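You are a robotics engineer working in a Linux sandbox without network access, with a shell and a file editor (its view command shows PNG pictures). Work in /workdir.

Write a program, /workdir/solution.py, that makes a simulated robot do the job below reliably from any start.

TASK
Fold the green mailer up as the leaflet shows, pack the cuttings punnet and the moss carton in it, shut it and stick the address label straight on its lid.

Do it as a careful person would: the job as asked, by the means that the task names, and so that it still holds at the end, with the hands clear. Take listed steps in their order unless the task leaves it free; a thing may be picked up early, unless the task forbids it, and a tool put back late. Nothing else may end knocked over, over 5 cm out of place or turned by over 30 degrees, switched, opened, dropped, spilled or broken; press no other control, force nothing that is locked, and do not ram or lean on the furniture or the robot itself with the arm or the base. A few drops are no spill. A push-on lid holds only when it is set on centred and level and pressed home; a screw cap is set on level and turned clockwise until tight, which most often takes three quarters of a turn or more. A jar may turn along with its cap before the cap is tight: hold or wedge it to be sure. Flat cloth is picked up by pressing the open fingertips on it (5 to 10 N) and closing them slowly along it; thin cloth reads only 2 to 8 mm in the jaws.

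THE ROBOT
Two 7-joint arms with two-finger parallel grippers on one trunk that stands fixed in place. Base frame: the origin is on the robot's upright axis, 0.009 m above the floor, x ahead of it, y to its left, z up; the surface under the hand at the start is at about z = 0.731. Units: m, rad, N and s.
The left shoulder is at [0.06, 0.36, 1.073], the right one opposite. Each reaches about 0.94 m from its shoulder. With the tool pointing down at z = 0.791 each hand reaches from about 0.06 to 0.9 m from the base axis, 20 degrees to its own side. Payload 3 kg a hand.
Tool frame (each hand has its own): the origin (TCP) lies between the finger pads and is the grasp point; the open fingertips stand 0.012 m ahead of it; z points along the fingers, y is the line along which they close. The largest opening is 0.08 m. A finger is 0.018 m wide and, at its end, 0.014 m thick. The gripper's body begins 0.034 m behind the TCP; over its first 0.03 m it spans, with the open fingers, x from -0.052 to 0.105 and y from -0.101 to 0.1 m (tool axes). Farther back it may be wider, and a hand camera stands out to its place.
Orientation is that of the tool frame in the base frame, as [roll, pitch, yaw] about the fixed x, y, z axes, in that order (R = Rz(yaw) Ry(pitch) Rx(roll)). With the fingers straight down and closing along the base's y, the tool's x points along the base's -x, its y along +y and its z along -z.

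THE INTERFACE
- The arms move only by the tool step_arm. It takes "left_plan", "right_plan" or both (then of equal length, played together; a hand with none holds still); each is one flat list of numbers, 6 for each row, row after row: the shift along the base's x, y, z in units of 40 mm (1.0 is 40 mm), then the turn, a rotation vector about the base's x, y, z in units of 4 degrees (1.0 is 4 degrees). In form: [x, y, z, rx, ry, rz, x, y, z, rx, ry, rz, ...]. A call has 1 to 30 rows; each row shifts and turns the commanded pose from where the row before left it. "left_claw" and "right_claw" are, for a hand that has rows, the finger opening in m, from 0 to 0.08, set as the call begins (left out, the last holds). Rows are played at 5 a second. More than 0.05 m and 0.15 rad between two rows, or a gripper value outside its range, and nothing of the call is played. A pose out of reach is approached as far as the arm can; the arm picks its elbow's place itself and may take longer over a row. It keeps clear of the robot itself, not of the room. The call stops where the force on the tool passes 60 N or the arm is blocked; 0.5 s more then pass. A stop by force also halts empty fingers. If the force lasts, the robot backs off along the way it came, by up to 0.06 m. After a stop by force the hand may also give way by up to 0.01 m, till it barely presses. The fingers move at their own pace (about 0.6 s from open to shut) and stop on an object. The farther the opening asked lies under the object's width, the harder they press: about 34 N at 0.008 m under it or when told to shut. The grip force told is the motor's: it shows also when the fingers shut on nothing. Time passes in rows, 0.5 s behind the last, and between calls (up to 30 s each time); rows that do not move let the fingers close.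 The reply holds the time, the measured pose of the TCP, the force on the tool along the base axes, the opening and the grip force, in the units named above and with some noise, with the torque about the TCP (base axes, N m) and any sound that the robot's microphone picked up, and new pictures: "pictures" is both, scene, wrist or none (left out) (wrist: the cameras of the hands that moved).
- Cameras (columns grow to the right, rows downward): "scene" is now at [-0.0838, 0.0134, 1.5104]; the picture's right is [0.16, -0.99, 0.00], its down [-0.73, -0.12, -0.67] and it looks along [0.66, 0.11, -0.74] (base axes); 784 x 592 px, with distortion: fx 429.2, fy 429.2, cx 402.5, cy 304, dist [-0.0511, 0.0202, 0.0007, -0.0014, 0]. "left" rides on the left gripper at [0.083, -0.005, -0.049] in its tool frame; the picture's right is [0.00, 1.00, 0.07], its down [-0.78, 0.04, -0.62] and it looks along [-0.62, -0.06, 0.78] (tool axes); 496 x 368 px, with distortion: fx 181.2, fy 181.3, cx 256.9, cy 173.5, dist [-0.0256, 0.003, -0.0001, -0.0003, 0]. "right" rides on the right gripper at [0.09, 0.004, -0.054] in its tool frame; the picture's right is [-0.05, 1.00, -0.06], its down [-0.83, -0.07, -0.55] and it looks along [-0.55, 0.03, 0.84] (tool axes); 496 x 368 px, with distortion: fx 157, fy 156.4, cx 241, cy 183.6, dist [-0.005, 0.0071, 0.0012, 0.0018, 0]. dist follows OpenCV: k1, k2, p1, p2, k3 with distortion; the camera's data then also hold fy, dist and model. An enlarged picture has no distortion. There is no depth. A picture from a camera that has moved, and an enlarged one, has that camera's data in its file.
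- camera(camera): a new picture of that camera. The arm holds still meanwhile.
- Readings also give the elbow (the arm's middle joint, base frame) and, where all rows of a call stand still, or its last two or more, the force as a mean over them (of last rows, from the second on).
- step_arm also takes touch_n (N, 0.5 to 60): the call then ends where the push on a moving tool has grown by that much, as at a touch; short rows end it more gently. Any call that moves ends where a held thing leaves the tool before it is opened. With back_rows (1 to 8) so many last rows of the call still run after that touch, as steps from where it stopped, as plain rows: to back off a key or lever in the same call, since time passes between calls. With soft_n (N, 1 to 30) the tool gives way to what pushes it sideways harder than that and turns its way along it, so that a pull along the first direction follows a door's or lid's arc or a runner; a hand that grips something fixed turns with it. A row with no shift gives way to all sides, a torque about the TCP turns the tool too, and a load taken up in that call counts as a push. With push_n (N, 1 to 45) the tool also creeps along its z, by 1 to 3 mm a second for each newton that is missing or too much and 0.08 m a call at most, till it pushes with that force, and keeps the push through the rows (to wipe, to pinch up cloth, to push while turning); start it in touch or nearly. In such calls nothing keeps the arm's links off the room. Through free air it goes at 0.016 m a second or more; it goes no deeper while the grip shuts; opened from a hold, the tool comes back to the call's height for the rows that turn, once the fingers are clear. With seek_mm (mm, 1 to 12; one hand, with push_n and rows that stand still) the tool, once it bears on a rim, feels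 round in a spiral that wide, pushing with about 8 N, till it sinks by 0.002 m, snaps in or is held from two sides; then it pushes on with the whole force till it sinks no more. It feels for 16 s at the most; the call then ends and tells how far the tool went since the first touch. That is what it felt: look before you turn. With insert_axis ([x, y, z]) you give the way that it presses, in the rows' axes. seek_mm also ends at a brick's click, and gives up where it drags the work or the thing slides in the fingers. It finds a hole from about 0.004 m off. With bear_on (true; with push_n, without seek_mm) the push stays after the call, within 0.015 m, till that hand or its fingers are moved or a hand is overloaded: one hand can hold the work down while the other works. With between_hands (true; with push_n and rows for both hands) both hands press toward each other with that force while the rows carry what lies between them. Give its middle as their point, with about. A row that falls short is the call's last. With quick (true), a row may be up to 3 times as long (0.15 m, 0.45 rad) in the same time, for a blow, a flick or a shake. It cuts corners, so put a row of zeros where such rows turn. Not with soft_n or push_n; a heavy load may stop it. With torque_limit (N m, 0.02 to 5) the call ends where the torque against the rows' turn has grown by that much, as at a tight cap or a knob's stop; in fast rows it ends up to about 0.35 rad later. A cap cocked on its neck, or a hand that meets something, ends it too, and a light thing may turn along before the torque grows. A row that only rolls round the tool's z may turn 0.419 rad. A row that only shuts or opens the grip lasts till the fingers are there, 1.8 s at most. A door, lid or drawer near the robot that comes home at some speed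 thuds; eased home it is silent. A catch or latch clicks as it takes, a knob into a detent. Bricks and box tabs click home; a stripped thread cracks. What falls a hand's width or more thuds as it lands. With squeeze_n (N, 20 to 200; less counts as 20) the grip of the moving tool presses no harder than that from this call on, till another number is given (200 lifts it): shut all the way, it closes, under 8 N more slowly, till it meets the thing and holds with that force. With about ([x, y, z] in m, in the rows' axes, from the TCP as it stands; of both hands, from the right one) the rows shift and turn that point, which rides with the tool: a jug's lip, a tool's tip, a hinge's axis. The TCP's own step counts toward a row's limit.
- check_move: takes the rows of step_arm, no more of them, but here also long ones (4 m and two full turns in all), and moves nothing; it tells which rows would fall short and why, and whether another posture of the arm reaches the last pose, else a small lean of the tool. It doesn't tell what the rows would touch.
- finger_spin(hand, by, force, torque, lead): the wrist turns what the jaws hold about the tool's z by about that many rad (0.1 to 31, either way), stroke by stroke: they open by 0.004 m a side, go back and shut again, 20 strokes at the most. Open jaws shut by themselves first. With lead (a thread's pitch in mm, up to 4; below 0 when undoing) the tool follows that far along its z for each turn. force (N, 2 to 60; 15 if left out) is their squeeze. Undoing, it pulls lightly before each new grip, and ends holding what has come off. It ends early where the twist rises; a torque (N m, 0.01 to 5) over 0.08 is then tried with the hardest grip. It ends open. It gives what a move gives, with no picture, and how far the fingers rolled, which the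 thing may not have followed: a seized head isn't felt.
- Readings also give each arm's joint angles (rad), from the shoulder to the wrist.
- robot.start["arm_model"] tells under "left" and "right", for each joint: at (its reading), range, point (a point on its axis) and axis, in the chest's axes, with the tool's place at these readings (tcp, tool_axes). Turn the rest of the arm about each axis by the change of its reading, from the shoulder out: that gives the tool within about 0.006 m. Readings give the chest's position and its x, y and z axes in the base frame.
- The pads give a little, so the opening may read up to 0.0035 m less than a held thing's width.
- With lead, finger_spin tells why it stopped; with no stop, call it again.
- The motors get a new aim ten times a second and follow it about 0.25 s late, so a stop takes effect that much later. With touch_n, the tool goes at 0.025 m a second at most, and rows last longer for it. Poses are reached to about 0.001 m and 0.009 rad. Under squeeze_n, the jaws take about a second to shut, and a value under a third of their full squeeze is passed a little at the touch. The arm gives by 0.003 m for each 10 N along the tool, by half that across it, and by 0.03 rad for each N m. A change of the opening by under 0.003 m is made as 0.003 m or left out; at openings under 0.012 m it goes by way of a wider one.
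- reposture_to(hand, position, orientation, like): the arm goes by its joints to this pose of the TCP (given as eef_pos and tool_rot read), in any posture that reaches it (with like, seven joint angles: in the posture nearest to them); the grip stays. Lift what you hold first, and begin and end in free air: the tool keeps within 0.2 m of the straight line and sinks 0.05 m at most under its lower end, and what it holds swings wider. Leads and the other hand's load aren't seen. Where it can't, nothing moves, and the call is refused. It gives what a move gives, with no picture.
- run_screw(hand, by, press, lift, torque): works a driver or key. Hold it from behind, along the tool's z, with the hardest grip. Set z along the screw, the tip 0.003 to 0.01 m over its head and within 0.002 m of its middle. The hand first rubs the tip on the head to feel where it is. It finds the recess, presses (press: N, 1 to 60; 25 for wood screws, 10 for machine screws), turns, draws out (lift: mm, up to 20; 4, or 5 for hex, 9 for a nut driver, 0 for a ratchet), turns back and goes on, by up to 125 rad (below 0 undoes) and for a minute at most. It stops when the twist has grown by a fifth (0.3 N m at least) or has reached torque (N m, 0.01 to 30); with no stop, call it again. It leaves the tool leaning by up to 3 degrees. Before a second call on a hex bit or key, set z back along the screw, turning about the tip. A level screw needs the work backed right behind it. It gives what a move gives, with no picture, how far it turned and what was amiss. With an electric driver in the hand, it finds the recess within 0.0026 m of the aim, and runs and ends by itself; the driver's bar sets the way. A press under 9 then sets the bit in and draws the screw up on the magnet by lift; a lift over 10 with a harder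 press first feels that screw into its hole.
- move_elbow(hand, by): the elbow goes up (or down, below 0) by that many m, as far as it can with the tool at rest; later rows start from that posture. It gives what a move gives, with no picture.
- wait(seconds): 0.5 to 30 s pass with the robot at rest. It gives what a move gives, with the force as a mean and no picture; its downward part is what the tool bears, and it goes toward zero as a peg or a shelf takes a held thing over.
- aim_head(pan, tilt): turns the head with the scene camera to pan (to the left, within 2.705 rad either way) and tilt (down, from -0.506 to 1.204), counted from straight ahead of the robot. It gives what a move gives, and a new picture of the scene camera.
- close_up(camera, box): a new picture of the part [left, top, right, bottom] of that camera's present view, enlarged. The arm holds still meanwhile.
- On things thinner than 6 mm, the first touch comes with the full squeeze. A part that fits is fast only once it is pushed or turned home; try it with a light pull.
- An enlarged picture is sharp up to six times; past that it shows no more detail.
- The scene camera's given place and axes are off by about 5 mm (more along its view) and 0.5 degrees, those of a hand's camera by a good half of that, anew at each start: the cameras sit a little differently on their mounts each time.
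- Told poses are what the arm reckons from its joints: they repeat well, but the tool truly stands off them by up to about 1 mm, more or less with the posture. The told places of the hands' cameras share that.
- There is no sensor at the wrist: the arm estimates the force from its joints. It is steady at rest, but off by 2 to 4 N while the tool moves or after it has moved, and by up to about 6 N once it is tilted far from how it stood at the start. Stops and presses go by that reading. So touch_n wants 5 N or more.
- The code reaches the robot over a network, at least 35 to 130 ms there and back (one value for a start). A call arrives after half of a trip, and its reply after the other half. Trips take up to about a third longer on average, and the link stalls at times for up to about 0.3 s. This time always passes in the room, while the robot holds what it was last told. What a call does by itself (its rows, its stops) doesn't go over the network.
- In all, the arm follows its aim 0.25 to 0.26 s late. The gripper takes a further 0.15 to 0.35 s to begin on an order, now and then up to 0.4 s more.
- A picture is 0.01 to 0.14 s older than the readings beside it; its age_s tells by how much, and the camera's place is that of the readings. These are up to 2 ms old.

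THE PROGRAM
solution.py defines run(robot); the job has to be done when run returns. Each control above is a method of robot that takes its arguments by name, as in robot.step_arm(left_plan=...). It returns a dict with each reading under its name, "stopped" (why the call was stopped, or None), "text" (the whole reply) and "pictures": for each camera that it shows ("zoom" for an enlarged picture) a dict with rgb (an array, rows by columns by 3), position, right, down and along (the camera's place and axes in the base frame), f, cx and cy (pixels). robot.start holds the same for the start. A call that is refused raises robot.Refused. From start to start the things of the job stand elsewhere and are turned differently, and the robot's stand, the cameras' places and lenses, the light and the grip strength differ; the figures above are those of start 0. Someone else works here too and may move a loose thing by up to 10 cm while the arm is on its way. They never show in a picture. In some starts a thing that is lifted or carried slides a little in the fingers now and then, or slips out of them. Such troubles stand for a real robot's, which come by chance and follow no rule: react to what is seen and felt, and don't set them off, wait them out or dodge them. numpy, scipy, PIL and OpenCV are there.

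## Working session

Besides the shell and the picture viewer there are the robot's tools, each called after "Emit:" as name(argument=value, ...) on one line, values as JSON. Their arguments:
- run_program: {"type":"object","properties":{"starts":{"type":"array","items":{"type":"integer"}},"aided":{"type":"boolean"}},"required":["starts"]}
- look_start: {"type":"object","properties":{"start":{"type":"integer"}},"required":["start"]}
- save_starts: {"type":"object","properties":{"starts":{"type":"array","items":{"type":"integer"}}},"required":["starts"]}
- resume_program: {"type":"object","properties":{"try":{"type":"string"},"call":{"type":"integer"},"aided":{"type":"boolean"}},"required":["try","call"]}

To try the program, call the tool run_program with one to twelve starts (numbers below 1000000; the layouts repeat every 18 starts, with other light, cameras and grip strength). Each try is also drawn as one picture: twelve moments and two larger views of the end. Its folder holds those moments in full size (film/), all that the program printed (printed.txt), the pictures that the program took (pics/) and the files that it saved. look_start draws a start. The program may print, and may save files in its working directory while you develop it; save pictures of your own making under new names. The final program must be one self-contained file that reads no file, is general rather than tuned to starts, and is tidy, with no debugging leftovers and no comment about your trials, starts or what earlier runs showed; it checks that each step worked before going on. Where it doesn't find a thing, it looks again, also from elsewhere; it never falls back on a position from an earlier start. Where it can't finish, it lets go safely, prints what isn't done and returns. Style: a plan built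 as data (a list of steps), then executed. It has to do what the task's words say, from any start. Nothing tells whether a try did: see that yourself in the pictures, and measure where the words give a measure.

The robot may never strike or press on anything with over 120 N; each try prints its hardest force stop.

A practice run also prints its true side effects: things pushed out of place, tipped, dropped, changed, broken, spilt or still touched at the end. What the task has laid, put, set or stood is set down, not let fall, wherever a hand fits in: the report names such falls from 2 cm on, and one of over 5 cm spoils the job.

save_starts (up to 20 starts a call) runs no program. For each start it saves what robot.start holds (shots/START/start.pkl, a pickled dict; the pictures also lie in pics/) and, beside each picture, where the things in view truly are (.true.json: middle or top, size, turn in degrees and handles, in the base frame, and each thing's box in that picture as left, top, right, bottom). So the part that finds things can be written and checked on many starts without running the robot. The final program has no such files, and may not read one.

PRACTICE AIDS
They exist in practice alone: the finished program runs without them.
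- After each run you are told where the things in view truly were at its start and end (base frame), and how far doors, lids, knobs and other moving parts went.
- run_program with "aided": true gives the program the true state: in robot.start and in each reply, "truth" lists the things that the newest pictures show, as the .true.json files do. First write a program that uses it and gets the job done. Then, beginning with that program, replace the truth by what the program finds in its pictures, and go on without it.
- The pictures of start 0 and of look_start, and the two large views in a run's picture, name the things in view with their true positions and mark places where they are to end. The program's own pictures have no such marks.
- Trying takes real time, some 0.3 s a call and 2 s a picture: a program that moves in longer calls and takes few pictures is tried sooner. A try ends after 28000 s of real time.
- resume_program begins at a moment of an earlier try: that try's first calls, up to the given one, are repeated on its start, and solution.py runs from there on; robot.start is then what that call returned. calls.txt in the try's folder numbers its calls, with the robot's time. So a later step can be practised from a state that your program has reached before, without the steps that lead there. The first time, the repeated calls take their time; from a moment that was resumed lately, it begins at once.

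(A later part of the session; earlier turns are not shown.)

```bash
cd /workdir && cat src/d_job.py
```

```text
# ---------------------------------------------------------------- the state of the job

FINGER = 13.3
FRONT = -90
LONG_CREASES = ('front wall', 'back wall', 'lid', 'tuck flap')
SHOULDER = {'left': Frame([60, 360, 1073], 0), 'right': Frame([60, -360, 1073], 0)}
EASY_REACH = 750
WITHIN_REACH = Frame([560, 0, 735], 0), (340, 640)


def outward(hand):
    """The azimuth of the mailer's end on this hand's side."""
    return 90 - 90 * SIDE[hand]


def relaxed(hand, place, axes):
    """The upright pose nearest to this one in which the arm is not stretched."""
    out = (place - SHOULDER[hand].origin) * [1, 1, 0]
    return place - max(0, np.linalg.norm(out) - EASY_REACH) * unit(out), upright(hand, axes)


class Job:
    """What is known of the table, of the things on it, of the mailer's creases and of how a hand holds the mailer."""

    def __init__(self, robot):
        self.robot, self.arms, self.eyes = robot, Arms(robot, robot.start), Eyes(robot)
        self.box = self.bench = self.station = self.packing = self.hold = None
        self.angles = dict.fromkeys(list(PANELS)[1:], 0.0)
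        self.places = {}

    def shapes(self, *names):
        return [(self.places[name], outline) for name in names for outline, _ in LOOKS[name].shapes]

    def stretch(self, hand):
        """How much this hand has to lean toward its shoulder to reach the mailer, from 0 to 1."""
        return np.interp(gap(self.box, SHOULDER[hand]), [660, 760], [0, 1])

    def park(self, hand, camera=None, jaws=None):
        """Takes the hand up and out to its own side of the mailer, upright, and rolls it there for what it does next."""
        arms, box = self.arms, self.box
        x, y, z = box.local(arms.aim[hand][0])
        out = relaxed(hand, box.world([SIDE[hand] * max(SIDE[hand] * x, 250), y, max(z, 150)]), arms.aim[hand][1])
        arms.go(hand, raised(arms.aim[hand], max(0, 110 - z)), out)
        goal = box.pose(SIDE[hand] * 250, 0, 150, tool(outward(hand) if camera is None else camera))
        arms.go(hand, *arms.flight(hand, goal), jaws=jaws)
        arms.untwist(hand)

    def stand_aside(self, *hands):
        """Lifts the hands out of each other's way and out of the scene camera's view of the table."""
        for hand in hands:
            place, axes = self.arms.aim[hand]
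            self.arms.go(hand, relaxed(hand, vec(*place[:2], max(place[2], 1000)), axes))
            self.arms.go(hand, *self.arms.flight(hand, (vec(500, -SIDE[hand] * 440, 1110), tool(180))), jaws=80)
            self.arms.untwist(hand)

    def let_go(self, hand):
        """Opens the fingers if they may be on the card, and draws them back."""
        arms = self.arms
        if 1 < arms.opening(hand) and (arms.opening(hand) < 20 or arms.readings[hand + '_grasp_force'] > 5):
            arms.grip(hand, min(arms.opening(hand) + 25, 80))
        clear = raised(arms.pose(hand), 5)
        arms.go(hand, clear, backed(clear, 42), speed=STEADY)

    def take_hold(self, how=None, hand=None):
        """Has this hand hold the mailer in this way, or no hand at all."""
        if self.hold and self.hold != (how, hand):
            holder, self.hold = self.hold[1], None
            self.let_go(holder)
        if how and not self.hold:
            how(self, hand)
            self.hold = how, hand

    def views(self, area):
        """Pictures of the area: from the head as it stands, from the head turned to it, and from a hand above it."""
        yield self.eyes.take('scene')
        x, y, z = area.origin - self.eyes.take('scene').place
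        self.robot.aim_head(pan=float(np.arctan2(y, x)), tilt=float(min(np.arctan2(-z, np.hypot(x, y)), 1.2)))
        yield self.eyes.take('scene')
        hand = 'left' if area.origin[1] >= 0 else 'right'
        self.stand_aside(*HANDS)
        self.arms.go(hand, *self.arms.flight(hand, (area.origin + [-60, 0, 330], tool(180))))
        picture = self.eyes.take(hand)
        self.stand_aside(hand)
        yield picture

    def search(self, name, area, extent):
        for picture in self.views(area):
            place = self.eyes.find(picture, name, area, extent)
            if place:
                return place
        raise Trouble('the %s is nowhere to be seen' % name)

    def search_table(self, name):
        self.places[name] = self.search(name, self.bench.frame.moved(600, 180), (400, 175))

    def look(self, worked=None, states=({},)):
        """Measures the mailer's place and creases.

        worked gives the range in which to seek each crease that was just bent, and states the ways in which
        several creases may stand together.
        """
        eyes, pictures = self.eyes, [self.eyes.take(camera) for camera in CAMERAS]
        box, angles = self.box, dict(self.angles)
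        for stride in (0, 20):
            for step in (stride, stride / 2, stride / 4) if stride else ():
                steps = np.arange(-6, 7) * step
                for moves in (grid(steps, steps).reshape(-1, 2), np.outer(steps, [0, 0, 0, 1 / 3])):
                    box = max((box.moved(*move) for move in moves), key=lambda frame: eyes.cover(pictures, frame, angles))
            angles = max(({**angles, **state} for state in states), key=lambda bends: eyes.cover(pictures, box, bends))
            for crease, ends in 2 * list((worked or {}).items()):
                angles = max(({**angles, crease: angle} for angle in sweep(*ends, 3)),
                             key=lambda bends: eyes.cover(pictures, box, bends) + eyes.cut(pictures, box, bends, crease))
            leeway = {'frame': (6, 6, 0.01, 3), **{crease: 1.5 + abs(angle) / 30 for crease, angle in angles.items()}}
            frame, fitted, agreement = eyes.fit(pictures, box, angles, leeway)
            if agreement > 0.4:
                self.box, self.angles = frame, {**angles, **{crease: fitted[crease] for crease in LONG_CREASES}}
                return
        raise Trouble('the mailer does not look as it should')

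    def check(self, crease, least, most=180):
        if not least <= self.angles[crease] <= most:
            raise Trouble('the %s stands at %.0f degrees' % (crease, self.angles[crease]))


# ---------------------------------------------------------------- getting ready

ITEMS = ('punnet', 'carton')
BLANK = rim(*[panel[3] for panel in PANELS.values()])
OPEN_BOX = [oblong(-92, 92, -56, 56), oblong(-82, 82, 0, 175)]
OPEN_FINGERS = rim(oblong(-11, 11, -54, 54))


def survey(job):
    """Finds the mailer, feels the table's height through it, and maps the table with what stands on it."""
    arms, eyes = job.arms, job.eyes
    job.stand_aside(*HANDS)
    box = job.search('mailer', *WITHIN_REACH)
    pictures = [eyes.take('scene')]
    box, _, _ = eyes.fit(pictures, box, job.angles, {'frame': (20, 20, 5, 3)})
    for camera in (215, 35):
        arms.go('left', *arms.flight('left', (box.world([0, 30, 170]), tool(camera))))
        pictures.append(eyes.take('left'))
    box, _, _ = eyes.fit(pictures, box, job.angles, {'frame': (20, 20, 15, 3)})
    arms.go('left', (box.world([0, 30, 18]), tool(camera)), jaws=40)
    box = Frame([*box.origin[:2], arms.touch_down('left', 35)[0][2] - CARD], box.yaw)
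    job.stand_aside('left')
    job.box, _, agreement = eyes.fit(pictures, box, job.angles, {'frame': (10, 10, 0.01, 2)}, calibrate=True)
    if agreement < 0.5:
        raise Trouble('the pictures of the flat mailer do not agree')
    table = eyes.table(pictures[0], job.box.world([0, 40, 0]))
    job.places = {name: job.search(name, table.moved(650, 180), (350, 175)) for name in ('feeder', *ITEMS)}
    job.bench = Bench(eyes, eyes.take('scene'), table, {'mailer': job.box, **job.places})


def choose_places(job):
    """Picks where to fold, with the front wall over the table's edge, and where to pack, within the right hand's reach."""
    bench = job.bench
    high, low = bench.clearance(job.shapes('feeder')), bench.clearance(job.shapes('feeder', *ITEMS))
    presses, low_reach, open_box = oblong(-162, 162, -42, 42), rim(*LOW_REACH), rim(*OPEN_BOX)

    def merit(frame):
        overhang = 114.5 - bench.inset(frame, [(62, 0)])[0]
        cramp = min(gap(frame.moved(x, -45), SHOULDER['left']) for x in (-70, -160, -250))
        stretch = gap(frame.moved(80, -20), SHOULDER['right'])
        musts = high(frame, HIGH_REACH) - 12, bench.inset(frame, presses).min() - 16, overhang - 24, 775 - stretch
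        return (10 * np.minimum(musts, 0).sum() + 2 * min(cramp, 320) + 0.4 * min(low(frame, low_reach), 8)
                - 0.3 * max(stretch, 590) - abs(frame.yaw - bench.frame.yaw) - 0.5 * abs(overhang - 38))

    job.station = job.packing = max((bench.frame.moved(x, y, 0, yaw) for x in range(165, 340, 5)
                                     for y in range(64, 104, 4) for yaw in range(-10, 6, 2)), key=merit)
    while gap(job.packing, SHOULDER['right']) > 690:
        further = job.packing.moved(5)
        if high(further, open_box) < 15 or bench.inset(further, OPEN_BOX[0]).min() < -15:
            break
        job.packing = further


def best_grip(room, place, rolls, offsets):
    """Where on a thing (x, y, z, yaw in its frame) the right hand has most room for its body; the first roll is preferred."""
    def merit(grip):
        hand = place.moved(*grip)
        strain = abs(hand.yaw - ROLL_MIDDLE['right'])
        return (min(room(hand, HAND_BODY), 16) - abs(grip[0]) / 5 - abs(wrapped(grip[3] - rolls[0], 0, 180)) / 10
                - strain / 100 - 10 * max(0, strain - ROLL_RANGE))

    return max(((x, 0, 0, wrapped(place.yaw + roll + flip, ROLL_MIDDLE['right']) - place.yaw)
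                for x in offsets for roll in rolls for flip in (0, 180)), key=merit)


def grasp_frame(room, place):
    return place.moved(*best_grip(room, place, [0], range(-20, 21, 5)))


def hover(job, name, over):
    """Brings the right hand above the thing till its camera shows the thing there; over gives the hand's frame."""
    arms = job.arms
    for _ in range(5):
        expected = job.places[name]
        above = over(expected).pose(0, 0, 100, tool(0))
        arms.go('right', raised(arms.aim['right'], max(0, above[0][2] - arms.aim['right'][0][2])), jaws=76)
        arms.go('right', *arms.flight('right', above))
        found = job.eyes.find(job.eyes.take('right'), name, expected, (120, 120))
        if found is None:
            job.stand_aside('right')
            job.search_table(name)
        else:
            job.places[name] = found
            if gap(found, expected) < 15:
                return found
    raise Trouble('the %s is not where it was seen' % name)


def slide(job, hand, frames, height, press, jaws):
    """Presses the open fingertips on a flat thing of this height and takes it along the table through these frames."""
    arms, room = job.arms, job.bench.clearance(job.shapes('feeder'))

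    def touching(frame):
        """Close by the feeder, the hand leans away from it."""
        lean = np.interp(room(frame, HAND_BODY), [-8, 4], [-18, 0]) * np.sign(frame.local(job.places['feeder'].origin)[0])
        return frame.pose(0, 0, height + 9 * abs(heading(lean)[1]), tool(0, lean))

    poses = [touching(frame) for frame in frames]
    arms.go(hand, *arms.flight(hand, frames[0].pose(0, 0, 120, tool(0))), raised(poses[0], 40), raised(poses[0], 8), jaws=jaws)
    depth = poses[0][0][2] - arms.touch_down(hand, 20)[0][2] + press
    arms.go(hand, raised(poses[0], -depth), speed=SLOW)
    arms.go(hand, *[raised(pose, -depth) for pose in poses], speed=STEADY)
    arms.go(hand, raised(poses[-1], 40), speed=STEADY)
    arms.go(hand, frames[-1].pose(0, 0, 130, tool(0)))


def make_room(job, name, flat=True):
    """Slides the thing to the nearest place that is open to the hand, and out of the folding's way while the mailer is flat."""
    bench, outline = job.bench, rim(LOOKS[name].shapes[0][0])
    feeder, others = job.shapes('feeder'), job.shapes('feeder', *(set(ITEMS) - {name}))
    box = [(job.packing if flat else job.box, part) for part in OPEN_BOX]
    high_now = high_later = bench.clearance(feeder + box)
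    low_now = low_later = beside = bench.clearance(others + box)
    if flat:
        high_now, beside = bench.clearance(feeder), bench.clearance(others)
        low_now = bench.clearance(others + [(job.box, panel[3]) for panel in PANELS.values()])
        low_later = bench.clearance(others + box + [(job.station, part) for part in LOW_REACH])

    def room(place):
        grasp = grasp_frame(high_later, place)
        return min(high_later(grasp, HAND_BODY) - 6, beside(grasp, OPEN_FINGERS), low_later(place, outline),
                   bench.inset(place, outline).min() + 10)

    def pressing(place):
        return best_grip(high_now, place, *(([90, 0], [0]) if flat else ([90, 0, 45, 135], [0, -25, 25])))

    def toll(place, grip):
        hand = place.moved(*grip)
        tight = min(low_now(place, outline), high_now(hand, HAND_BODY), bench.inset(place, outline).min() + 10)
        return max(0, 10 - tight) + max(0, abs(hand.yaw - ROLL_MIDDLE['right']) - ROLL_RANGE)

    for _ in range(4):
        if room(job.places[name]) >= 0:
            return
        start = hover(job, name, lambda place: place.moved(*pressing(place)))
        grip = pressing(start)
        places = route(start, lambda place: toll(place, grip), lambda place: 10 - room(place), 10, 5)
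        jaws = 56 if abs(heading(grip[3])[1]) > 0.9 and not grip[0] else 14
        slide(job, 'right', [place.moved(*grip) for place in places], LOOKS[name].height, 3, jaws)
        job.places[name] = places[-1]
        hover(job, name, lambda place: place.moved(*pressing(place)))
    raise Trouble('the %s does not slide out of the way' % name)


def bring_to_edge(job):
    """Turns and slides the flat mailer to the folding place, stroke by stroke, pressing on one of its outer walls."""
    arms, bench, station = job.arms, job.bench, job.station
    high, low = bench.clearance(job.shapes('feeder')), bench.clearance(job.shapes('feeder', *ITEMS))

    def off(frame):
        return np.hypot(gap(frame, station), 2.5 * wrapped(frame.yaw - station.yaw))

    def toll(frame, grip):
        hand = frame.moved(*grip)
        tight = min(low(frame, BLANK), high(hand, HAND_BODY) - 5, bench.inset(hand, OPEN_FINGERS).min())
        return max(0, 15 - tight) + max(0, -30 - bench.inset(frame, BLANK).min()) / 50

    job.stand_aside('right')
    for _ in range(8):
        box, by = job.box, wrapped(station.yaw - job.box.yaw)
        if off(box) < 6:
            return
        x = min((-120, 120), key=lambda wall: abs(bench.frame.local(box.world([wall, 0, 0]))[1] - 160) + wall / 20)
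        grip = x, 0, 0, wrapped(box.yaw, ROLL_MIDDLE['left'] - np.clip(by / 2, -30, 30), 180) - box.yaw
        arms.go('left', *arms.flight('left', box.moved(*grip).pose(0, 0, 130, tool(0))))
        job.look()
        if gap(job.box, box) > 8:
            continue
        places = route(box, lambda frame: toll(frame, grip), lambda frame: 1.3 * (off(frame) - 18), 15, 6)
        hands = [place.moved(*grip) for place in (*places, Frame(station.origin, wrapped(station.yaw, places[-1].yaw)))]
        hands = list(itertools.takewhile(lambda hand: abs(hand.yaw - ROLL_MIDDLE['left']) <= ROLL_RANGE, hands))
        slide(job, 'left', hands, CARD, 6, 72)
        job.box = hands[-1].moved(yaw=-grip[3]).moved(-x)
        job.look()
    raise Trouble('the flat mailer does not follow the fingers')


def tune_cameras(job):
    """Measures how the cameras sit, from views of the flat mailer at the folding place."""
    arms, eyes, pictures = job.arms, job.eyes, []
    for camera in (35, 125, 215):
        arms.go('left', *arms.flight('left', (job.box.world([0, 30, 150]), tool(camera))), jaws=80)
        pictures.append(eyes.take('left'))
    job.stand_aside('left')
    pictures.append(eyes.take('scene'))
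    for hand, camera in (('left', None), ('right', FRONT), ('right', None)):
        job.park(hand, camera)
        pictures.append(eyes.take(hand))
    errors = dict(eyes.errors)
    box, _, agreement = eyes.fit(pictures, job.box, job.angles, {'frame': (10, 10, 0.01, 2)}, calibrate=True)
    if agreement < 0.6:
        eyes.errors = errors
        raise Trouble('the pictures of the flat mailer do not agree')
    job.box = box
```

```bash
cd /workdir && cat src/e_steps.py | head -330
```

```text
# ---------------------------------------------------------------- holding the mailer

def sideways(hand, lean=78):
    """Axes of a hand that points at the mailer's end almost level, its camera on top."""
    return tool(outward(hand) + 180, lean_x=SIDE[hand] * lean)


def hold_panel(job, hand, y):
    """Presses a flat panel onto the table with a hand that leans back, out of the other one's way."""
    touching = job.box.pose(SIDE[hand] * 34, y, CARD + 5.5, tool(FRONT, lean_y=38))
    job.arms.go(hand, raised(touching, 40))
    job.arms.go(hand, raised(touching, 6), speed=STEADY)
    job.arms.go(hand, raised(touching, -8), speed=SLOW)


def hold_base(job, hand):
    job.park(hand, FRONT, jaws=64)
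    hold_panel(job, hand, 15)


def hold_back_wall(job, hand):
    hold_panel(job, hand, 78)


def hold_flap(job, hand):
    """Presses the flat side flap on this hand's side onto the table."""
    job.park(hand, jaws=70)
    touching = job.box.pose(SIDE[hand] * 166, 0, CARD + 3.6, tool(outward(hand), lean_x=SIDE[hand] * 24))
    job.arms.go(hand, raised(touching, 100), raised(touching, 60))
    job.arms.go(hand, raised(touching, 6), speed=STEADY)
    job.arms.go(hand, raised(touching, -10), speed=SLOW)


def hold_front(job, hand):
    """Takes the front wall between the fingers, which sets it upright and the mailer square to the hand."""
    arms, side = job.arms, SIDE[hand]
    job.park(OTHER[hand], FRONT)
    job.park(hand, jaws=44)
    job.look()
    pose = job.box.pose(side * 42, -HALF_DEPTH, 47, tool(outward(hand), side * 42))
    wide = shifted(pose, job.box.axes @ [0, -8, 0])
    arms.go(hand, raised(backed(wide, 40), 50), backed(wide, 40))
    arms.go(hand, wide, speed=STEADY)
    arms.go(hand, pose, speed=SLOW, jaws=16)
    if not 1 < arms.grip(hand, 0) < 6:
        raise Trouble('the front wall is not between the fingers')


def shove(job, hand, distance):
    """Pushes the box along by its side wall with both fingertips, which also sets it square to the hand."""
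    def at(x, z):
        return job.box.pose(SIDE[hand] * x, -8, z, sideways(hand))

    job.arms.go(hand, at(113, 89), at(113, 59), jaws=54)
    job.box = job.box.moved(-SIDE[hand] * distance)
    job.arms.go(hand, at(91.5, 59), speed=STEADY / 2)
    job.arms.go(hand, at(97, 59), at(97, 81), speed=STEADY)


def hold_end(job, hand):
    """Pushes the finished side wall to a known place, then presses on its narrow top, clear of the lid's way."""
    job.park(OTHER[hand])
    job.park(hand, FRONT - SIDE[hand] * 30)
    job.look({'lid': (-70, 90), 'tuck flap': (0, 100)})
    shove(job, hand, 5)
    touching = job.box.pose(SIDE[hand] * 83, -8, 75, sideways(hand))
    job.arms.go(hand, raised(touching, 6), speed=STEADY)
    job.arms.go(hand, raised(touching, -8), speed=SLOW)


# ---------------------------------------------------------------- folding

LID_HINGE = vec(52.5, 64.5)
SETTLING = 10
WAY = {'front wall': -1, 'back wall': 1}
UNLATCHED = [(0, 0, 0), (25, 0, 0), (50, 0, 0), (50, 56, 37)]


def pusher(job, hand, x, corner, way, below, lean, aside):
    """Pose of a shut hand whose side lies against a card's edge (y, z) from the front (-1) or from behind (+1)."""
    camera, half = (0, FINGER) if hand == 'right' else (FRONT, 9)
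    if hand == 'right':
        aside = max(aside, 20 * job.stretch(hand))
    out, z = half * heading(-lean) - below * heading(90 - lean)
    return job.box.pose(x, corner[0] + way * out, corner[1] + z, tool(camera, aside, way * lean))


def wall_point(way, angle, reach):
    """The point (y, z) on the outer face of the front (-1) or back (+1) wall that lies this far from its hinge."""
    return (vec(HALF_DEPTH, CARD / 2) + reach * heading(angle) + CARD / 2 * heading(angle - 90)) * [way, 1]


def scoop(job, hand, wall, angle):
    """Lifts the overhanging front edge with the side of the fingers, so that the mailer bends at this wall's crease."""
    arms, hinge = job.arms, vec(-WAY[wall] * HALF_DEPTH, 0)
    edge = wall_point(1, job.angles['front wall'], WALL) - hinge
    first = azimuth(edge)

    def at(bend, overlap):
        corner = ((np.linalg.norm(edge) - overlap) * heading(bend) + hinge) * [-1, 1]
        return pusher(job, hand, 67, corner, -1, 15, 15 + corner[1] / 20, 8 if wall == 'back wall' else 0)

    arms.go(hand, raised(at(first, -14), 110), at(first, -14))
    arms.go(hand, *[at(bend, 5) for bend in sweep(first, angle)], speed=STEADY)
    arms.wait(4)
    arms.go(hand, *[at(bend, 5) for bend in sweep(angle, first + 20, 10)], at(first + 15, -20), speed=2 * STEADY)
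    arms.go(hand, raised(arms.aim[hand], 50))


def crease_walls(job, hand):
    """Gives the front and the back wall a first bend, so that a finger can get under them."""
    walls = dict.fromkeys(WAY, (0, 55))
    job.park(hand, jaws=0)
    job.look(walls)
    if job.angles['front wall'] < 25:
        scoop(job, hand, 'front wall', 75)
        job.look(walls)
        job.check('front wall', 25)
    if job.angles['back wall'] < 15:
        job.take_hold(hold_back_wall, OTHER[hand])
        job.look(walls)
        scoop(job, hand, 'back wall', 77)
    # Once it is let go, the lid's weight tips the mailer back, which takes the flaps a little away from the edge.
    job.take_hold()
    job.box = job.box.moved(0, 8)
    job.park(OTHER[hand], FRONT, jaws=0)
    job.take_hold(hold_flap, hand)
    job.look(walls)
    job.check('back wall', 15)


def raise_wall(job, hand, wall):
    """Folds the creased wall well over and holds it there, so that it springs back to nearly upright."""
    arms, way = job.arms, WAY[wall]
    length, x, leans, aside = (WALL + LID + TUCK, -20, (0, 15), -20) if way > 0 else (WALL, 45, (15, 0), 0)

    def at(angle, reach, below):
        lean = np.interp(angle, [45, 100], leans)
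        if angle > 90 - lean:
            reach, below = reach - below, 0
        return pusher(job, hand, x, wall_point(way, angle, reach), way, below, lean, np.interp(angle, [45, 100], [0, aside]))

    job.park(hand, FRONT if way > 0 else None, jaws=0)
    job.look({wall: (0, 100)})
    job.check(wall, 15)
    rest = job.angles[wall]
    beside = at(min(rest, 50), length + 14, 15)
    arms.go(hand, raised(beside, 90), beside)
    arms.go(hand, *[at(a, length - np.interp(a, [min(rest, 50), 70], [4, 1]), 15) for a in sweep(min(rest, 50), 126)],
            at(126, 52, 0), speed=2 * STEADY)
    arms.go(hand, at(132, 52, 0), at(140, 52, 0), at(150, 52, 0), speed=SLOW)
    arms.wait(SETTLING)
    arms.go(hand, at(126, 52, 0), *[at(a, length, 15) for a in sweep(122, 66, 10)], speed=2 * STEADY)
    arms.go(hand, raised(arms.aim[hand], 60))
    job.park(hand)
    job.look({wall: (20, 100)})
    job.check(wall, 68)


def fold_ears(job, hand):
    """Takes each ear at this end round, low down so that its wall stays up, then holds both in till they settle."""
    arms, side, ears = job.arms, SIDE[hand], (hand + ' front ear', hand + ' back ear')

    def at(x, y):
        lean = np.interp(x, [86, 119], [55, 44])
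        return job.box.pose(side * x, y, np.interp(x, [86, 119, 130, 146], [23, 13, 13, 18]), sideways(hand, lean))

    def take_round(way, offset):
        """The finger's side that pushes the ear lies so far inward of the fingertips' middle."""
        arc = (128, 38), (119, 25), (110, 17), (102, 14)
        arms.go(hand, *[at(x, way * (y + offset)) for x, y in arc], speed=STEADY / 2)
        arms.wait(5)
        arms.go(hand, at(146, way * 20), speed=2 * STEADY)

    job.park(hand, FRONT - side * 30, jaws=80)
    job.look()
    arms.go(hand, raised(at(150, 30), 70), at(146, 40))
    arms.go(hand, at(128, 40), speed=STEADY)
    arms.grip(hand, 26)
    take_round(1, -13)
    arms.go(hand, *[at(146, -82)] * 3, jaws=0)
    arms.go(hand, at(130, -82), speed=STEADY)
    take_round(-1, FINGER)
    arms.go(hand, *[at(146, 0)] * 4, jaws=80)
    arms.go(hand, at(116, 0), speed=STEADY)
    arms.grip(hand, 52)
    arms.go(hand, at(86, 0), at(61, 0), speed=STEADY / 2)
    arms.wait(SETTLING)
    arms.go(hand, at(86, 0), at(100, 0), speed=STEADY / 2)
    arms.go(hand, at(146, 0), raised(at(150, 0), 70))
    job.look(dict.fromkeys(ears, (0, 110)))
    for ear in ears:
        job.check(ear, 70)


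def right_back_wall(job, hand):
    """Nudges the back wall forward, since a crease stays where it was last pushed to."""
    arms = job.arms

    def at(angle):
        return pusher(job, hand, -20, wall_point(1, angle, WALL + LID + TUCK), 1, 20, 0, 0)

    job.park(hand, FRONT, jaws=0)
    arms.go(hand, raised(arms.aim[hand], 110), raised(at(58), 90), at(58))
    arms.go(hand, *map(at, sweep(58, 94)), *map(at, sweep(94, 76)), speed=2 * STEADY)
    arms.go(hand, raised(at(76), 60))
    job.angles['back wall'] = 86


def roll_side(job, hand):
    """Raises the side wall at this end and rolls its inner half over the ears till its tab clicks into the base."""
    arms, side, holder = job.arms, SIDE[hand], OTHER[hand]
    creases = [hand + ' ' + crease for crease in ('outer wall', 'wall top', 'inner wall')]
    job.look({'front wall': (85, 95)}, [dict(zip(creases, bends)) for bends in UNLATCHED])

    def at(corner, lean, offset, skew=0):
        """The pose in which the point of the fingertips that lies so far inward of their middle is at (x, z)."""
        x, z = corner + offset * heading(-lean)
        return job.box.pose(side * x, -20 - skew / 2, z, tool(FRONT - side * skew, side * lean, -12 * job.stretch(hand)))

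    def lifting(angle, overlap):
        lean = np.interp(angle, [0, 30], [10, 20])
        edge = vec(HALF_LENGTH, 0) + (SIDE_FLAP - overlap) * heading(angle)
        corner = edge - np.interp(angle, [0, 90], [14, 20]) * heading(90 - lean)
        return at(np.maximum(corner, [0, 6.5]), lean, FINGER, np.interp(angle, [40, 80], [15, 0]))

    def propping(angle, jaws):
        return at(vec(HALF_LENGTH + 2, 0) + (70 - angle / 5) * heading(angle), 52 - angle / 4, -jaws / 2)

    def rolling(angle, rock=0):
        hinge = vec(HALF_LENGTH, WALL + CARD / 2) + 7 * heading(90 + angle / 2)
        corner = hinge + np.interp(angle, [120, 160], [37, 33]) * heading(90 + angle) + CARD / 2 * heading(angle)
        lean = np.interp(angle, [100, 160], [20, 0]) + rock
        jaws = (HALF_LENGTH + CARD / 2 - corner[0]) / heading(lean)[0] if angle > 90 else 47
        return at(corner, lean, jaws / 2 + np.interp(angle, [20, 70], [FINGER, 0])), jaws

    if job.angles[creases[1]] < 15:
        # Tilting the mailer a little lifts the flat flap's end enough for a finger to get under it.
        pivot, tilt = job.box.world([-side * HALF_LENGTH, 0, 0]), spin(job.box.axes @ [0, -side * 4.5, 0])
        flat = arms.aim[holder]
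        arms.go(holder, (pivot + tilt @ (flat[0] - pivot), tilt @ flat[1]), speed=SLOW)
        arms.go(hand, raised(lifting(9, -14), 60), jaws=0)
        arms.go(hand, lifting(9, -14), speed=STEADY)
        arms.go(hand, *[lifting(a, 4) for a in sweep(9, 30)], speed=STEADY)
        arms.move({hand: [lifting(a, 4) for a in sweep(33, 100)], holder: [flat]}, STEADY)
        arms.go(hand, rolling(10)[0], jaws=47)
        arms.go(hand, *[rolling(a)[0] for a in sweep(10, 94)], speed=STEADY / 2)
    else:
        arms.go(hand, raised(propping(38, 70), 100), propping(38, 70), speed=2 * STEADY, jaws=70)
        arms.go(hand, *[propping(a, 70) for a in sweep(38, 90)], speed=STEADY)
        for jaws in (62, 54, 47):
            arms.go(hand, *[propping(90, jaws)] * 2, jaws=jaws)
    arms.go(hand, rolling(100)[0], speed=STEADY / 2)
    arms.heard = ''
    for angle in (120, 135, 150):
        pose, jaws = rolling(angle)
        arms.go(hand, pose, pose, speed=STEADY, jaws=jaws)
    arms.go(hand, *[rolling(165)[0]] * 4, jaws=0)
    pose, _ = rolling(180)
    for _ in range(5):
        # Rocking the grip lifts the tab over the floor; in a light grip the fingers' roots then press it into its slot.
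        arms.go(hand, *[rolling(180, rock)[0] for rock in (0, 0, 4, 8, 4, 0)], jaws=0)
        if arms.opening(hand) < 11:
            arms.grip(hand, 7)
            arms.go(hand, raised(pose, -10), raised(pose, -10), speed=SLOW)
        if 'click' in arms.heard:
            break
    arms.grip(hand, 30)
    arms.go(hand, raised(pose, 55), speed=2 * STEADY)
    arms.grip(hand, 0)
    arms.go(hand, raised(pose, 42), speed=STEADY)
    arms.go(hand, raised(pose, 27), speed=SLOW)
    arms.go(hand, raised(pose, 70))
    if 'click' not in arms.heard:
        raise Trouble('the tab did not click')
    job.angles.update(dict.fromkeys(creases, 90))


def fold_wing(job, hand):
    """Pushes the wing round with one finger and squeezes it against the lid till its crease settles."""
    arms, side, wing = job.arms, SIDE[hand], hand + ' lid wing'

    def at(angle):
        reach = 44 if angle <= 90 else 44 - FINGER
        x, y = vec(WING_HINGE, LID_HINGE[0] + 2) + reach * heading(-angle) + CARD / 2 * heading(90 - angle)
        jaws = 52 if angle < 120 else LID_HINGE[0] + 2 + CARD / 2 - y
        axes = sideways(hand, np.interp(angle, [45, 120], [68, 78]))
        return job.box.pose(side * (x + 2), y + jaws / 2 + (FINGER if angle <= 90 else 0), 100, axes), jaws

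    job.park(hand, FRONT - side * 30, jaws=52)
    job.look()
    behind = shifted(at(0)[0], job.box.axes @ [0, 14, 0])
    arms.go(hand, backed(behind, 90), backed(behind, 30))
    arms.go(hand, behind, speed=2 * STEADY)
    arms.go(hand, *[at(a)[0] for a in (*sweep(0, 90), *sweep(91, 119))], speed=STEADY / 2)
    for angle in (135, 150, 165, 140, 119):
        pose, jaws = at(angle)
        arms.go(hand, pose, pose, speed=STEADY, jaws=jaws)
        if angle > 160:
            arms.wait(SETTLING)
    arms.go(hand, backed(pose, 50), speed=STEADY)
    job.look({wing: (0, 120)})
    job.check(wing, 80)


def turn_back(job, hand):
    """Takes the box back to the folding place by the wall in the hand, if its right wing has drifted out of reach."""
    place, axes = job.arms.aim[hand]
    if gap(job.box.moved(330, 109), SHOULDER['right']) > EASY_REACH:
        job.arms.go(hand, job.station.pose(*job.box.local(place), job.box.axes.T @ axes), speed=SLOW)
        job.box = job.station


def draw_near(job, hand):
    """Pushes the box along the table's edge to the packing place."""
    distance = job.box.local(job.packing.origin)[0] - 10
    if distance > 10:
        job.park(OTHER[hand])
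        job.park(hand, FRONT - SIDE[hand] * 30)
        job.look()
        shove(job, hand, distance)


def flap_point(lid, flap, reach):
    """The point (y, z) of the tuck flap this far from its crease; both angles count forward from straight up."""
    return LID_HINGE + LID * heading(90 + lid) + reach * heading(90 + lid + flap)
```

```bash
cd /workdir && sed -n 330,600p src/e_steps.py; cat src/f_plan.py
```

```text
def open_lid(job, hand):
    """Takes the lid far back by its tuck flap, which creases the flap and makes room for packing."""
    arms = job.arms

    def at(part):
        lid, flap = rest + part * ((-90, 115) - rest)
        point = flap_point(lid, flap, 38)
        return job.box.pose(SIDE[hand] * 20, *point, tool(outward(hand), SIDE[hand] * 20, -lid - flap))

    job.park(hand, jaws=50)
    job.look()
    rest = vec(job.angles['lid'] + job.angles['back wall'] - 90, job.angles['tuck flap'])
    arms.go(hand, raised(arms.aim[hand], 100), backed(at(0), 45))
    arms.go(hand, at(0), speed=STEADY)
    if not 1 < arms.grip(hand, 0) < 6:
        raise Trouble('the tuck flap is not between the fingers')
    arms.go(hand, *map(at, np.linspace(0, 1, 16)), speed=STEADY)
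    arms.wait(SETTLING)
    arms.go(hand, *map(at, np.linspace(1, 0.6, 7)), speed=STEADY)
    job.angles.update({'lid': -54, 'tuck flap': 68})
    arms.grip(hand, 40)
    arms.go(hand, backed(arms.aim[hand], 45))
    job.park(hand)
    job.look({'lid': (-70, 0), 'tuck flap': (0, 90)})
    job.check('lid', -90, -35)


def shut_lid(job, hand):
    """Brings the lid over by its tuck flap, which the front finger curls inside the front wall, and presses it home."""
    arms, jaws = job.arms, 55

    def at(corner, lean, offset):
        """The pose in which the point of the fingertips that lies so far in front of their middle is at (y, z)."""
        y, z = corner + offset * heading(lean) + 3 * heading(90 + lean)
        far = job.stretch(hand) * np.interp(y, [70, 150], [0, 1])
        return job.box.pose(SIDE[hand] * (8 + 12 * far), y, z, tool(outward(hand), SIDE[hand] * (20 + 12 * far), -lean))

    def curling(lid):
        flap = np.interp(lid, [-30, 40], [62, 112])
        outer = FINGER if lid + flap < 90 else 0
        corner = flap_point(lid, flap, 31 + outer) + CARD / 2 * heading(lid + flap)
        return at(corner, np.interp(lid, [-50, -30], [25, 15]), jaws / 2 + outer)

    job.take_hold(hold_end, OTHER[hand])
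    rest = min(job.angles['lid'] - 5, 25)
    behind = shifted(curling(rest), job.box.axes @ [0, 12, 0])
    arms.go(hand, raised(arms.aim[hand], 80), shifted(behind, job.box.axes @ [90, 0, 30]), jaws=jaws)
    arms.go(hand, behind, speed=2 * STEADY)
    arms.go(hand, *map(curling, sweep(rest, 30, 4)), speed=STEADY)
    if arms.go(hand, *map(curling, sweep(30, 64, 4)), speed=STEADY / 3, touch_n=25):
        raise Trouble('the lid is caught on something')
    for opening, corner in ((jaws, (12, 78)), (63, (10.5, 77)), (71, (8.5, 75))):
        arms.go(hand, at(vec(*corner), 0, -opening / 2), speed=SLOW, jaws=opening)
    job.take_hold()
    home = at(vec(6, WALL + CARD), 0, -opening / 2)
    arms.go(hand, home, raised(home, -6), speed=SLOW)
    arms.wait(SETTLING)
    arms.go(hand, raised(home, 14), speed=SLOW)
    job.park(hand)
    job.angles.update(dict.fromkeys(('lid', 'tuck flap'), 90))
    job.look({'lid': (30, 90)})
    job.check('lid', 84)


# ---------------------------------------------------------------- packing and labelling

DEEPEST = 22
LABEL_PLACE = vec(22, 0, WALL + CARD)
PEELING, PINNING = tool(180, lean_y=-57), turn('z', 45) @ tool(0, 30)
PINNING_ROOM = rim(oblong(0, 115, 0, 122))


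def set_down(job, hand, way, goal):
    """Carries what the hand holds to the goal and leaves it there; if it clings to a finger, a new grip frees it."""
    arms, eyes, width = job.arms, job.eyes, job.arms.opening(hand)
    arms.go(hand, way[0], speed=STEADY, carrying=True)
    arms.go(hand, *way[1:], raised(goal, 130), raised(goal, 70), speed=2 * STEADY, carrying=True)
    arms.go(hand, raised(goal, 10), speed=STEADY / 2, carrying=True)
    arms.go(hand, goal, speed=SLOW, carrying=True)
    top = Frame(raised(goal, 6)[0], azimuth(goal[1][:, 0]))
    for _ in range(4):
        arms.grip(hand, width + 10)
        before = eyes.take(hand)
        arms.go(hand, raised(goal, 8), speed=SLOW)
        if not eyes.rode_along(before, eyes.take(hand), top, grid(np.arange(-10, 45), np.arange(-18, 19))):
            break
        arms.go(hand, goal, speed=SLOW)
        arms.grip(hand, 0)
    arms.go(hand, raised(goal, 70), speed=STEADY)


def way_to_box(job, name, start, middle):
    """The right hand's poses that take the thing, whose middle lies so far along the hand's x, to above the box's end.

    The way leads low over the table in front of the feeder, and rises where it comes near that.
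    """
    bench, feeder = job.bench, job.shapes('feeder')
    load = np.vstack([rim(LOOKS[name].shapes[0][0]) + (middle, 0), OPEN_FINGERS])
    behind = Frame(job.places['feeder'].world([0, 45, 0]), bench.frame.yaw), oblong(-20, 20, 90, 300)
    high, low = bench.clearance([behind] + [(job.box, part) for part in OPEN_BOX]), bench.clearance(feeder)
    end = Frame(job.box.world([170 - middle, 0, 0]), wrapped(job.box.yaw, ROLL_MIDDLE['right']))

    def toll(hand):
        lacks = (15 - high(hand, HAND_BODY), min(20 - low(hand, load), 40) / 6, 50 - bench.inset(hand, [(middle, 0)])[0],
                 (330 - gap(hand, SHOULDER['right'])) / 2)
        return np.maximum(lacks, 0).sum() / 4

    places = route(start, toll, lambda hand: 1.3 * (np.hypot(gap(hand, end), 2 * (hand.yaw - end.yaw)) - 20), 16, 7.9)
    return [*(hand.pose(0, 0, np.interp(low(hand, load), [5, 15], [110, 45]), tool(0)) for hand in (*places, end)),
            end.pose(0, 0, 150, tool(0))]


def fetch(job, hand, name, seat):
    """Takes the thing by its long sides and sets it down on this seat, or back on the table if the way is barred."""
    arms, height = job.arms, LOOKS[name].height
    room = job.bench.clearance(job.shapes('feeder') + [(job.box, part) for part in OPEN_BOX])
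    place = hover(job, name, lambda seen: grasp_frame(room, seen))
    make_room(job, name, flat=False)
    if job.places[name] is not place:
        place = hover(job, name, lambda seen: grasp_frame(room, seen))
    frame = grasp_frame(room, place)
    grasp, middle = frame.pose(0, 0, height - 12, tool(0)), frame.local(place.origin)[0]
    way = way_to_box(job, name, frame, middle)
    arms.go(hand, *arms.flight(hand, raised(grasp, 90)), raised(grasp, 45))
    if arms.go(hand, grasp, speed=STEADY / 2, touch_n=8):
        raise Trouble('the fingers came down on something')
    arms.grip(hand, 0, squeeze_n=20)
    if not 30 < arms.grip(hand, 0) < 52:
        arms.grip(hand, 76)
        raise Trouble('the %s is not between the fingers' % name)
    try:
        set_down(job, hand, way, seat.pose(-middle, 0, max(height - 12, DEEPEST - job.box.local(seat.origin)[2]), tool(0)))
    except Trouble:
        under = Frame([*arms.aim[hand][0][:2], place.origin[2]], azimuth(arms.aim[hand][1][:, 0]))
        if arms.grip(hand, 0) > 30:
            arms.go(hand, under.pose(0, 0, 150, tool(0)), speed=STEADY, carrying=True)
            set_down(job, hand, arms.flight(hand, raised(grasp, 140)), grasp)
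        else:
            job.places[name] = under
        raise
    job.places[name] = seat


def pack(job, hand, name):
    """Lays the thing in the middle of the box, on what is there already, and nudges it if it has slid in the fingers."""
    arms = job.arms
    seat = job.box.moved(0, 2, CARD + sum(LOOKS[below].height for below in ITEMS[:ITEMS.index(name)]))
    if gap(job.places[name], seat) > 60:
        fetch(job, hand, name, seat)
    for _ in range(3):
        arms.go(hand, *arms.flight(hand, job.box.pose(-10, -10, 150, tool(0))), jaws=76, squeeze_n=200)
        lying = job.eyes.find(job.eyes.take(hand), name, seat, (35, 30), on_table=False)
        if lying is None:
            job.stand_aside(hand)
            job.search_table(name)
            raise Trouble('the %s is not in the box' % name)
        off = seat.local(lying.origin)[0]
        if abs(off) < 7:
            break
        x, y, z = off / 2, seat.local(lying.origin)[1], LOOKS[name].height
        arms.go(hand, seat.pose(x, y, z + 8, tool(0)), speed=STEADY, jaws=10)
        arms.go(hand, *[seat.pose(*place, tool(0)) for place in ((x, y, z - 3), (-x, y, z - 3), (-x, y, z + 8))], speed=SLOW)
        arms.go(hand, raised(arms.aim[hand], 60), speed=STEADY)
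    job.park(hand)
    job.look({'lid': (-75, -30)})


def set_clear(job, hand):
    """Slides the shut box to where the left arm is not cramped in front of it and the right hand has room behind it."""
    room, outline = job.bench.clearance(job.shapes('feeder')), rim(OPEN_BOX[0])

    def lacking(frame):
        return max(430 - gap(frame, SHOULDER['left']), 12 - room(frame, PINNING_ROOM), 12 - room(frame, outline))

    def toll(frame):
        tight = min(room(frame, outline), job.bench.inset(frame, outline).min())
        return max(0, 12 - tight) + abs(frame.yaw - job.box.yaw)

    job.park(hand)
    job.look()
    places = route(job.box, toll, lacking, 10, 5)
    if len(places) > 1:
        slide(job, hand, [place.moved(yaw=outward(hand)) for place in places], WALL + CARD, 3, 60)
        job.box = places[-1]


def stick_label(job, hand):
    """Peels the label off its feeder and lays it on the lid; the other hand pins it so that it leaves the fingers."""
    arms, helper = job.arms, OTHER[hand]
    job.park(hand)
    job.look()
    job.stand_aside(helper)
    feeder = job.places['feeder'].moved(z=LOOKS['feeder'].height)
    label = job.eyes.find(job.eyes.close_up(feeder, 130), 'label', feeder, (40, 40), on_table=False)
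    if label is None:
        job.search_table('feeder')
        raise Trouble('the label is not where it was seen')
    arms.go(hand, *arms.flight(hand, label.pose(0, -70, 110, tool(180))), label.pose(0, -65, 60, PEELING), jaws=28)
    arms.go(hand, label.pose(0, -58, 6, PEELING), speed=STEADY)
    arms.go(hand, label.pose(0, -27, 6, PEELING), speed=STEADY / 2)
    arms.grip(hand, 0)
    arms.go(hand, *[label.pose(0, y, z, PEELING) for y, z in ((-32, 12), (-42, 27), (-60, 50))], speed=SLOW)
    lid = job.box.moved(*LABEL_PLACE)
    arms.go(hand, raised(arms.aim[hand], 30), lid.pose(0, -14, 90, PEELING), lid.pose(0, -14, 60, PEELING), speed=2 * STEADY)
    if job.eyes.find(job.eyes.close_up(feeder, 130), 'label', label, (4, 4), on_table=False):
        raise Trouble('the label is still on its feeder')
    job.park(helper, jaws=0)
    arms.go(hand, *[lid.pose(0, y, z, PEELING) for y, z in ((-14, 44), (-16, 35), (-21, 24), (-25, 14))], speed=SLOW)
    pin = lid.pose(-2, 27, 4.5, PINNING)
    arms.go(helper, (lid.world([130, 90, 85]), pin[1]), raised(pin, 30))
    arms.go(helper, raised(pin, 5), speed=STEADY)
    arms.go(helper, raised(pin, -6), speed=SLOW)
    arms.grip(hand, 8)
    arms.go(hand, lid.pose(0, -29, 16, PEELING), lid.pose(0, -50, 16, PEELING), speed=SLOW)
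    arms.go(helper, backed(pin, 50), speed=2 * STEADY)
    job.park(helper)
    job.stand_aside(helper)
    arms.go(hand, lid.pose(0, -40, 50, PEELING), lid.pose(30, 0, 80, tool(180, 35, -25)), lid.pose(0, 20, 90, tool(180)))
    job.park(hand)


def press_label(job, hand):
    """Dabs the label down all over, and sees that it lies straight on a shut lid."""
    def seen():
        job.park(hand, jaws=0)
        job.look()
        lid = job.box.moved(z=LABEL_PLACE[2])
        label = job.eyes.find(job.eyes.close_up(lid, 130), 'label', lid, (70, 40), on_table=False)
        if label is None:
            raise Trouble('the label is not on the lid')
        return label

    arms, label = job.arms, seen()
    arms.go(hand, label.pose(0, 0, 60, tool(outward(hand))))
    for y, x in itertools.product((24, 0, -24), (0, -16, 16)):
        dab = label.pose(x, y, 0, tool(outward(hand)))
        arms.go(hand, raised(dab, 5), speed=STEADY)
        arms.go(hand, raised(dab, -6), raised(dab, 5), speed=SLOW)
    if abs(wrapped(seen().yaw - job.box.yaw)) > 8:
        raise Trouble('the label is not straight')
    job.check('lid', 84)


# ---------------------------------------------------------------- the plan

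# A step: what it is called, what does it with which arguments, and how which hand holds the mailer meanwhile.
Step = namedtuple('Step', 'name action arguments hold', defaults=[(), ()])
PLAN = [
    Step('find the things', survey),
    Step('choose where to work', choose_places),
    Step('make room at the punnet', make_room, ['punnet']),
    Step('make room at the carton', make_room, ['carton']),
    Step('bring the mailer to the edge', bring_to_edge),
    Step('tune the cameras', tune_cameras),
    Step('crease the front and back walls', crease_walls, ['right'], (hold_base, 'left')),
    Step('raise the back wall', raise_wall, ['left', 'back wall'], (hold_flap, 'right')),
    Step('raise the front wall', raise_wall, ['right', 'front wall'], (hold_flap, 'left')),
    Step('fold the right ears in', fold_ears, ['right'], (hold_flap, 'left')),
    Step('fold the left ears in', fold_ears, ['left'], (hold_flap, 'right')),
    Step('set the back wall upright', right_back_wall, ['left'], (hold_flap, 'right')),
    Step('roll the right wall in', roll_side, ['right'], (hold_front, 'left')),
    Step('roll the left wall in', roll_side, ['left'], (hold_front, 'right')),
    Step('fold the left wing', fold_wing, ['left'], (hold_front, 'right')),
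    Step('turn the box back', turn_back, ['right'], (hold_front, 'right')),
    Step('fold the right wing', fold_wing, ['right'], (hold_end, 'left')),
    Step('draw the box near', draw_near, ['left']),
    Step('fold the tuck flap', open_lid, ['right'], (hold_end, 'left')),
    Step('pack the punnet', pack, ['right', 'punnet'], (hold_end, 'left')),
    Step('pack the carton', pack, ['right', 'carton'], (hold_end, 'left')),
    Step('shut the lid', shut_lid, ['right']),
    Step('set the box clear', set_clear, ['left']),
    Step('stick the label on', stick_label, ['left']),
    Step('press the label down', press_label, ['left']),
]
TRIES = 4


def withdraw(job):
    """Lets go of the mailer with the working hand, then with the holding one, and takes both out of the way."""
    hands = (OTHER[job.hold[1]], job.hold[1]) if job.hold else HANDS
    low = [hand for hand in hands if job.box and job.box.local(job.arms.aim[hand][0])[2] < 240]
    job.hold = None
    for move, hand in [*itertools.product((job.let_go, job.park), low), *itertools.product([job.stand_aside], hands)]:
        try:
            move(hand)
        except (Trouble, job.robot.Refused) as trouble:
            print('The %s hand is hindered: %s' % (hand, trouble))


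def attempt(job, step):
    for _ in range(TRIES):
        try:
            job.take_hold(*step.hold)
            step.action(job, *step.arguments)
            return True
        except (Trouble, job.robot.Refused) as trouble:
            print('Could not %s: %s' % (step.name, trouble))
            withdraw(job)
    return False


def run(robot):
    job = Job(robot)
    for index, step in enumerate(PLAN):
        if not attempt(job, step):
            print('Not done: ' + ', '.join(left.name for left in PLAN[index:]) + '.')
            return
    job.stand_aside(*HANDS)
    print('The mailer is folded, packed, shut and labelled.')
```

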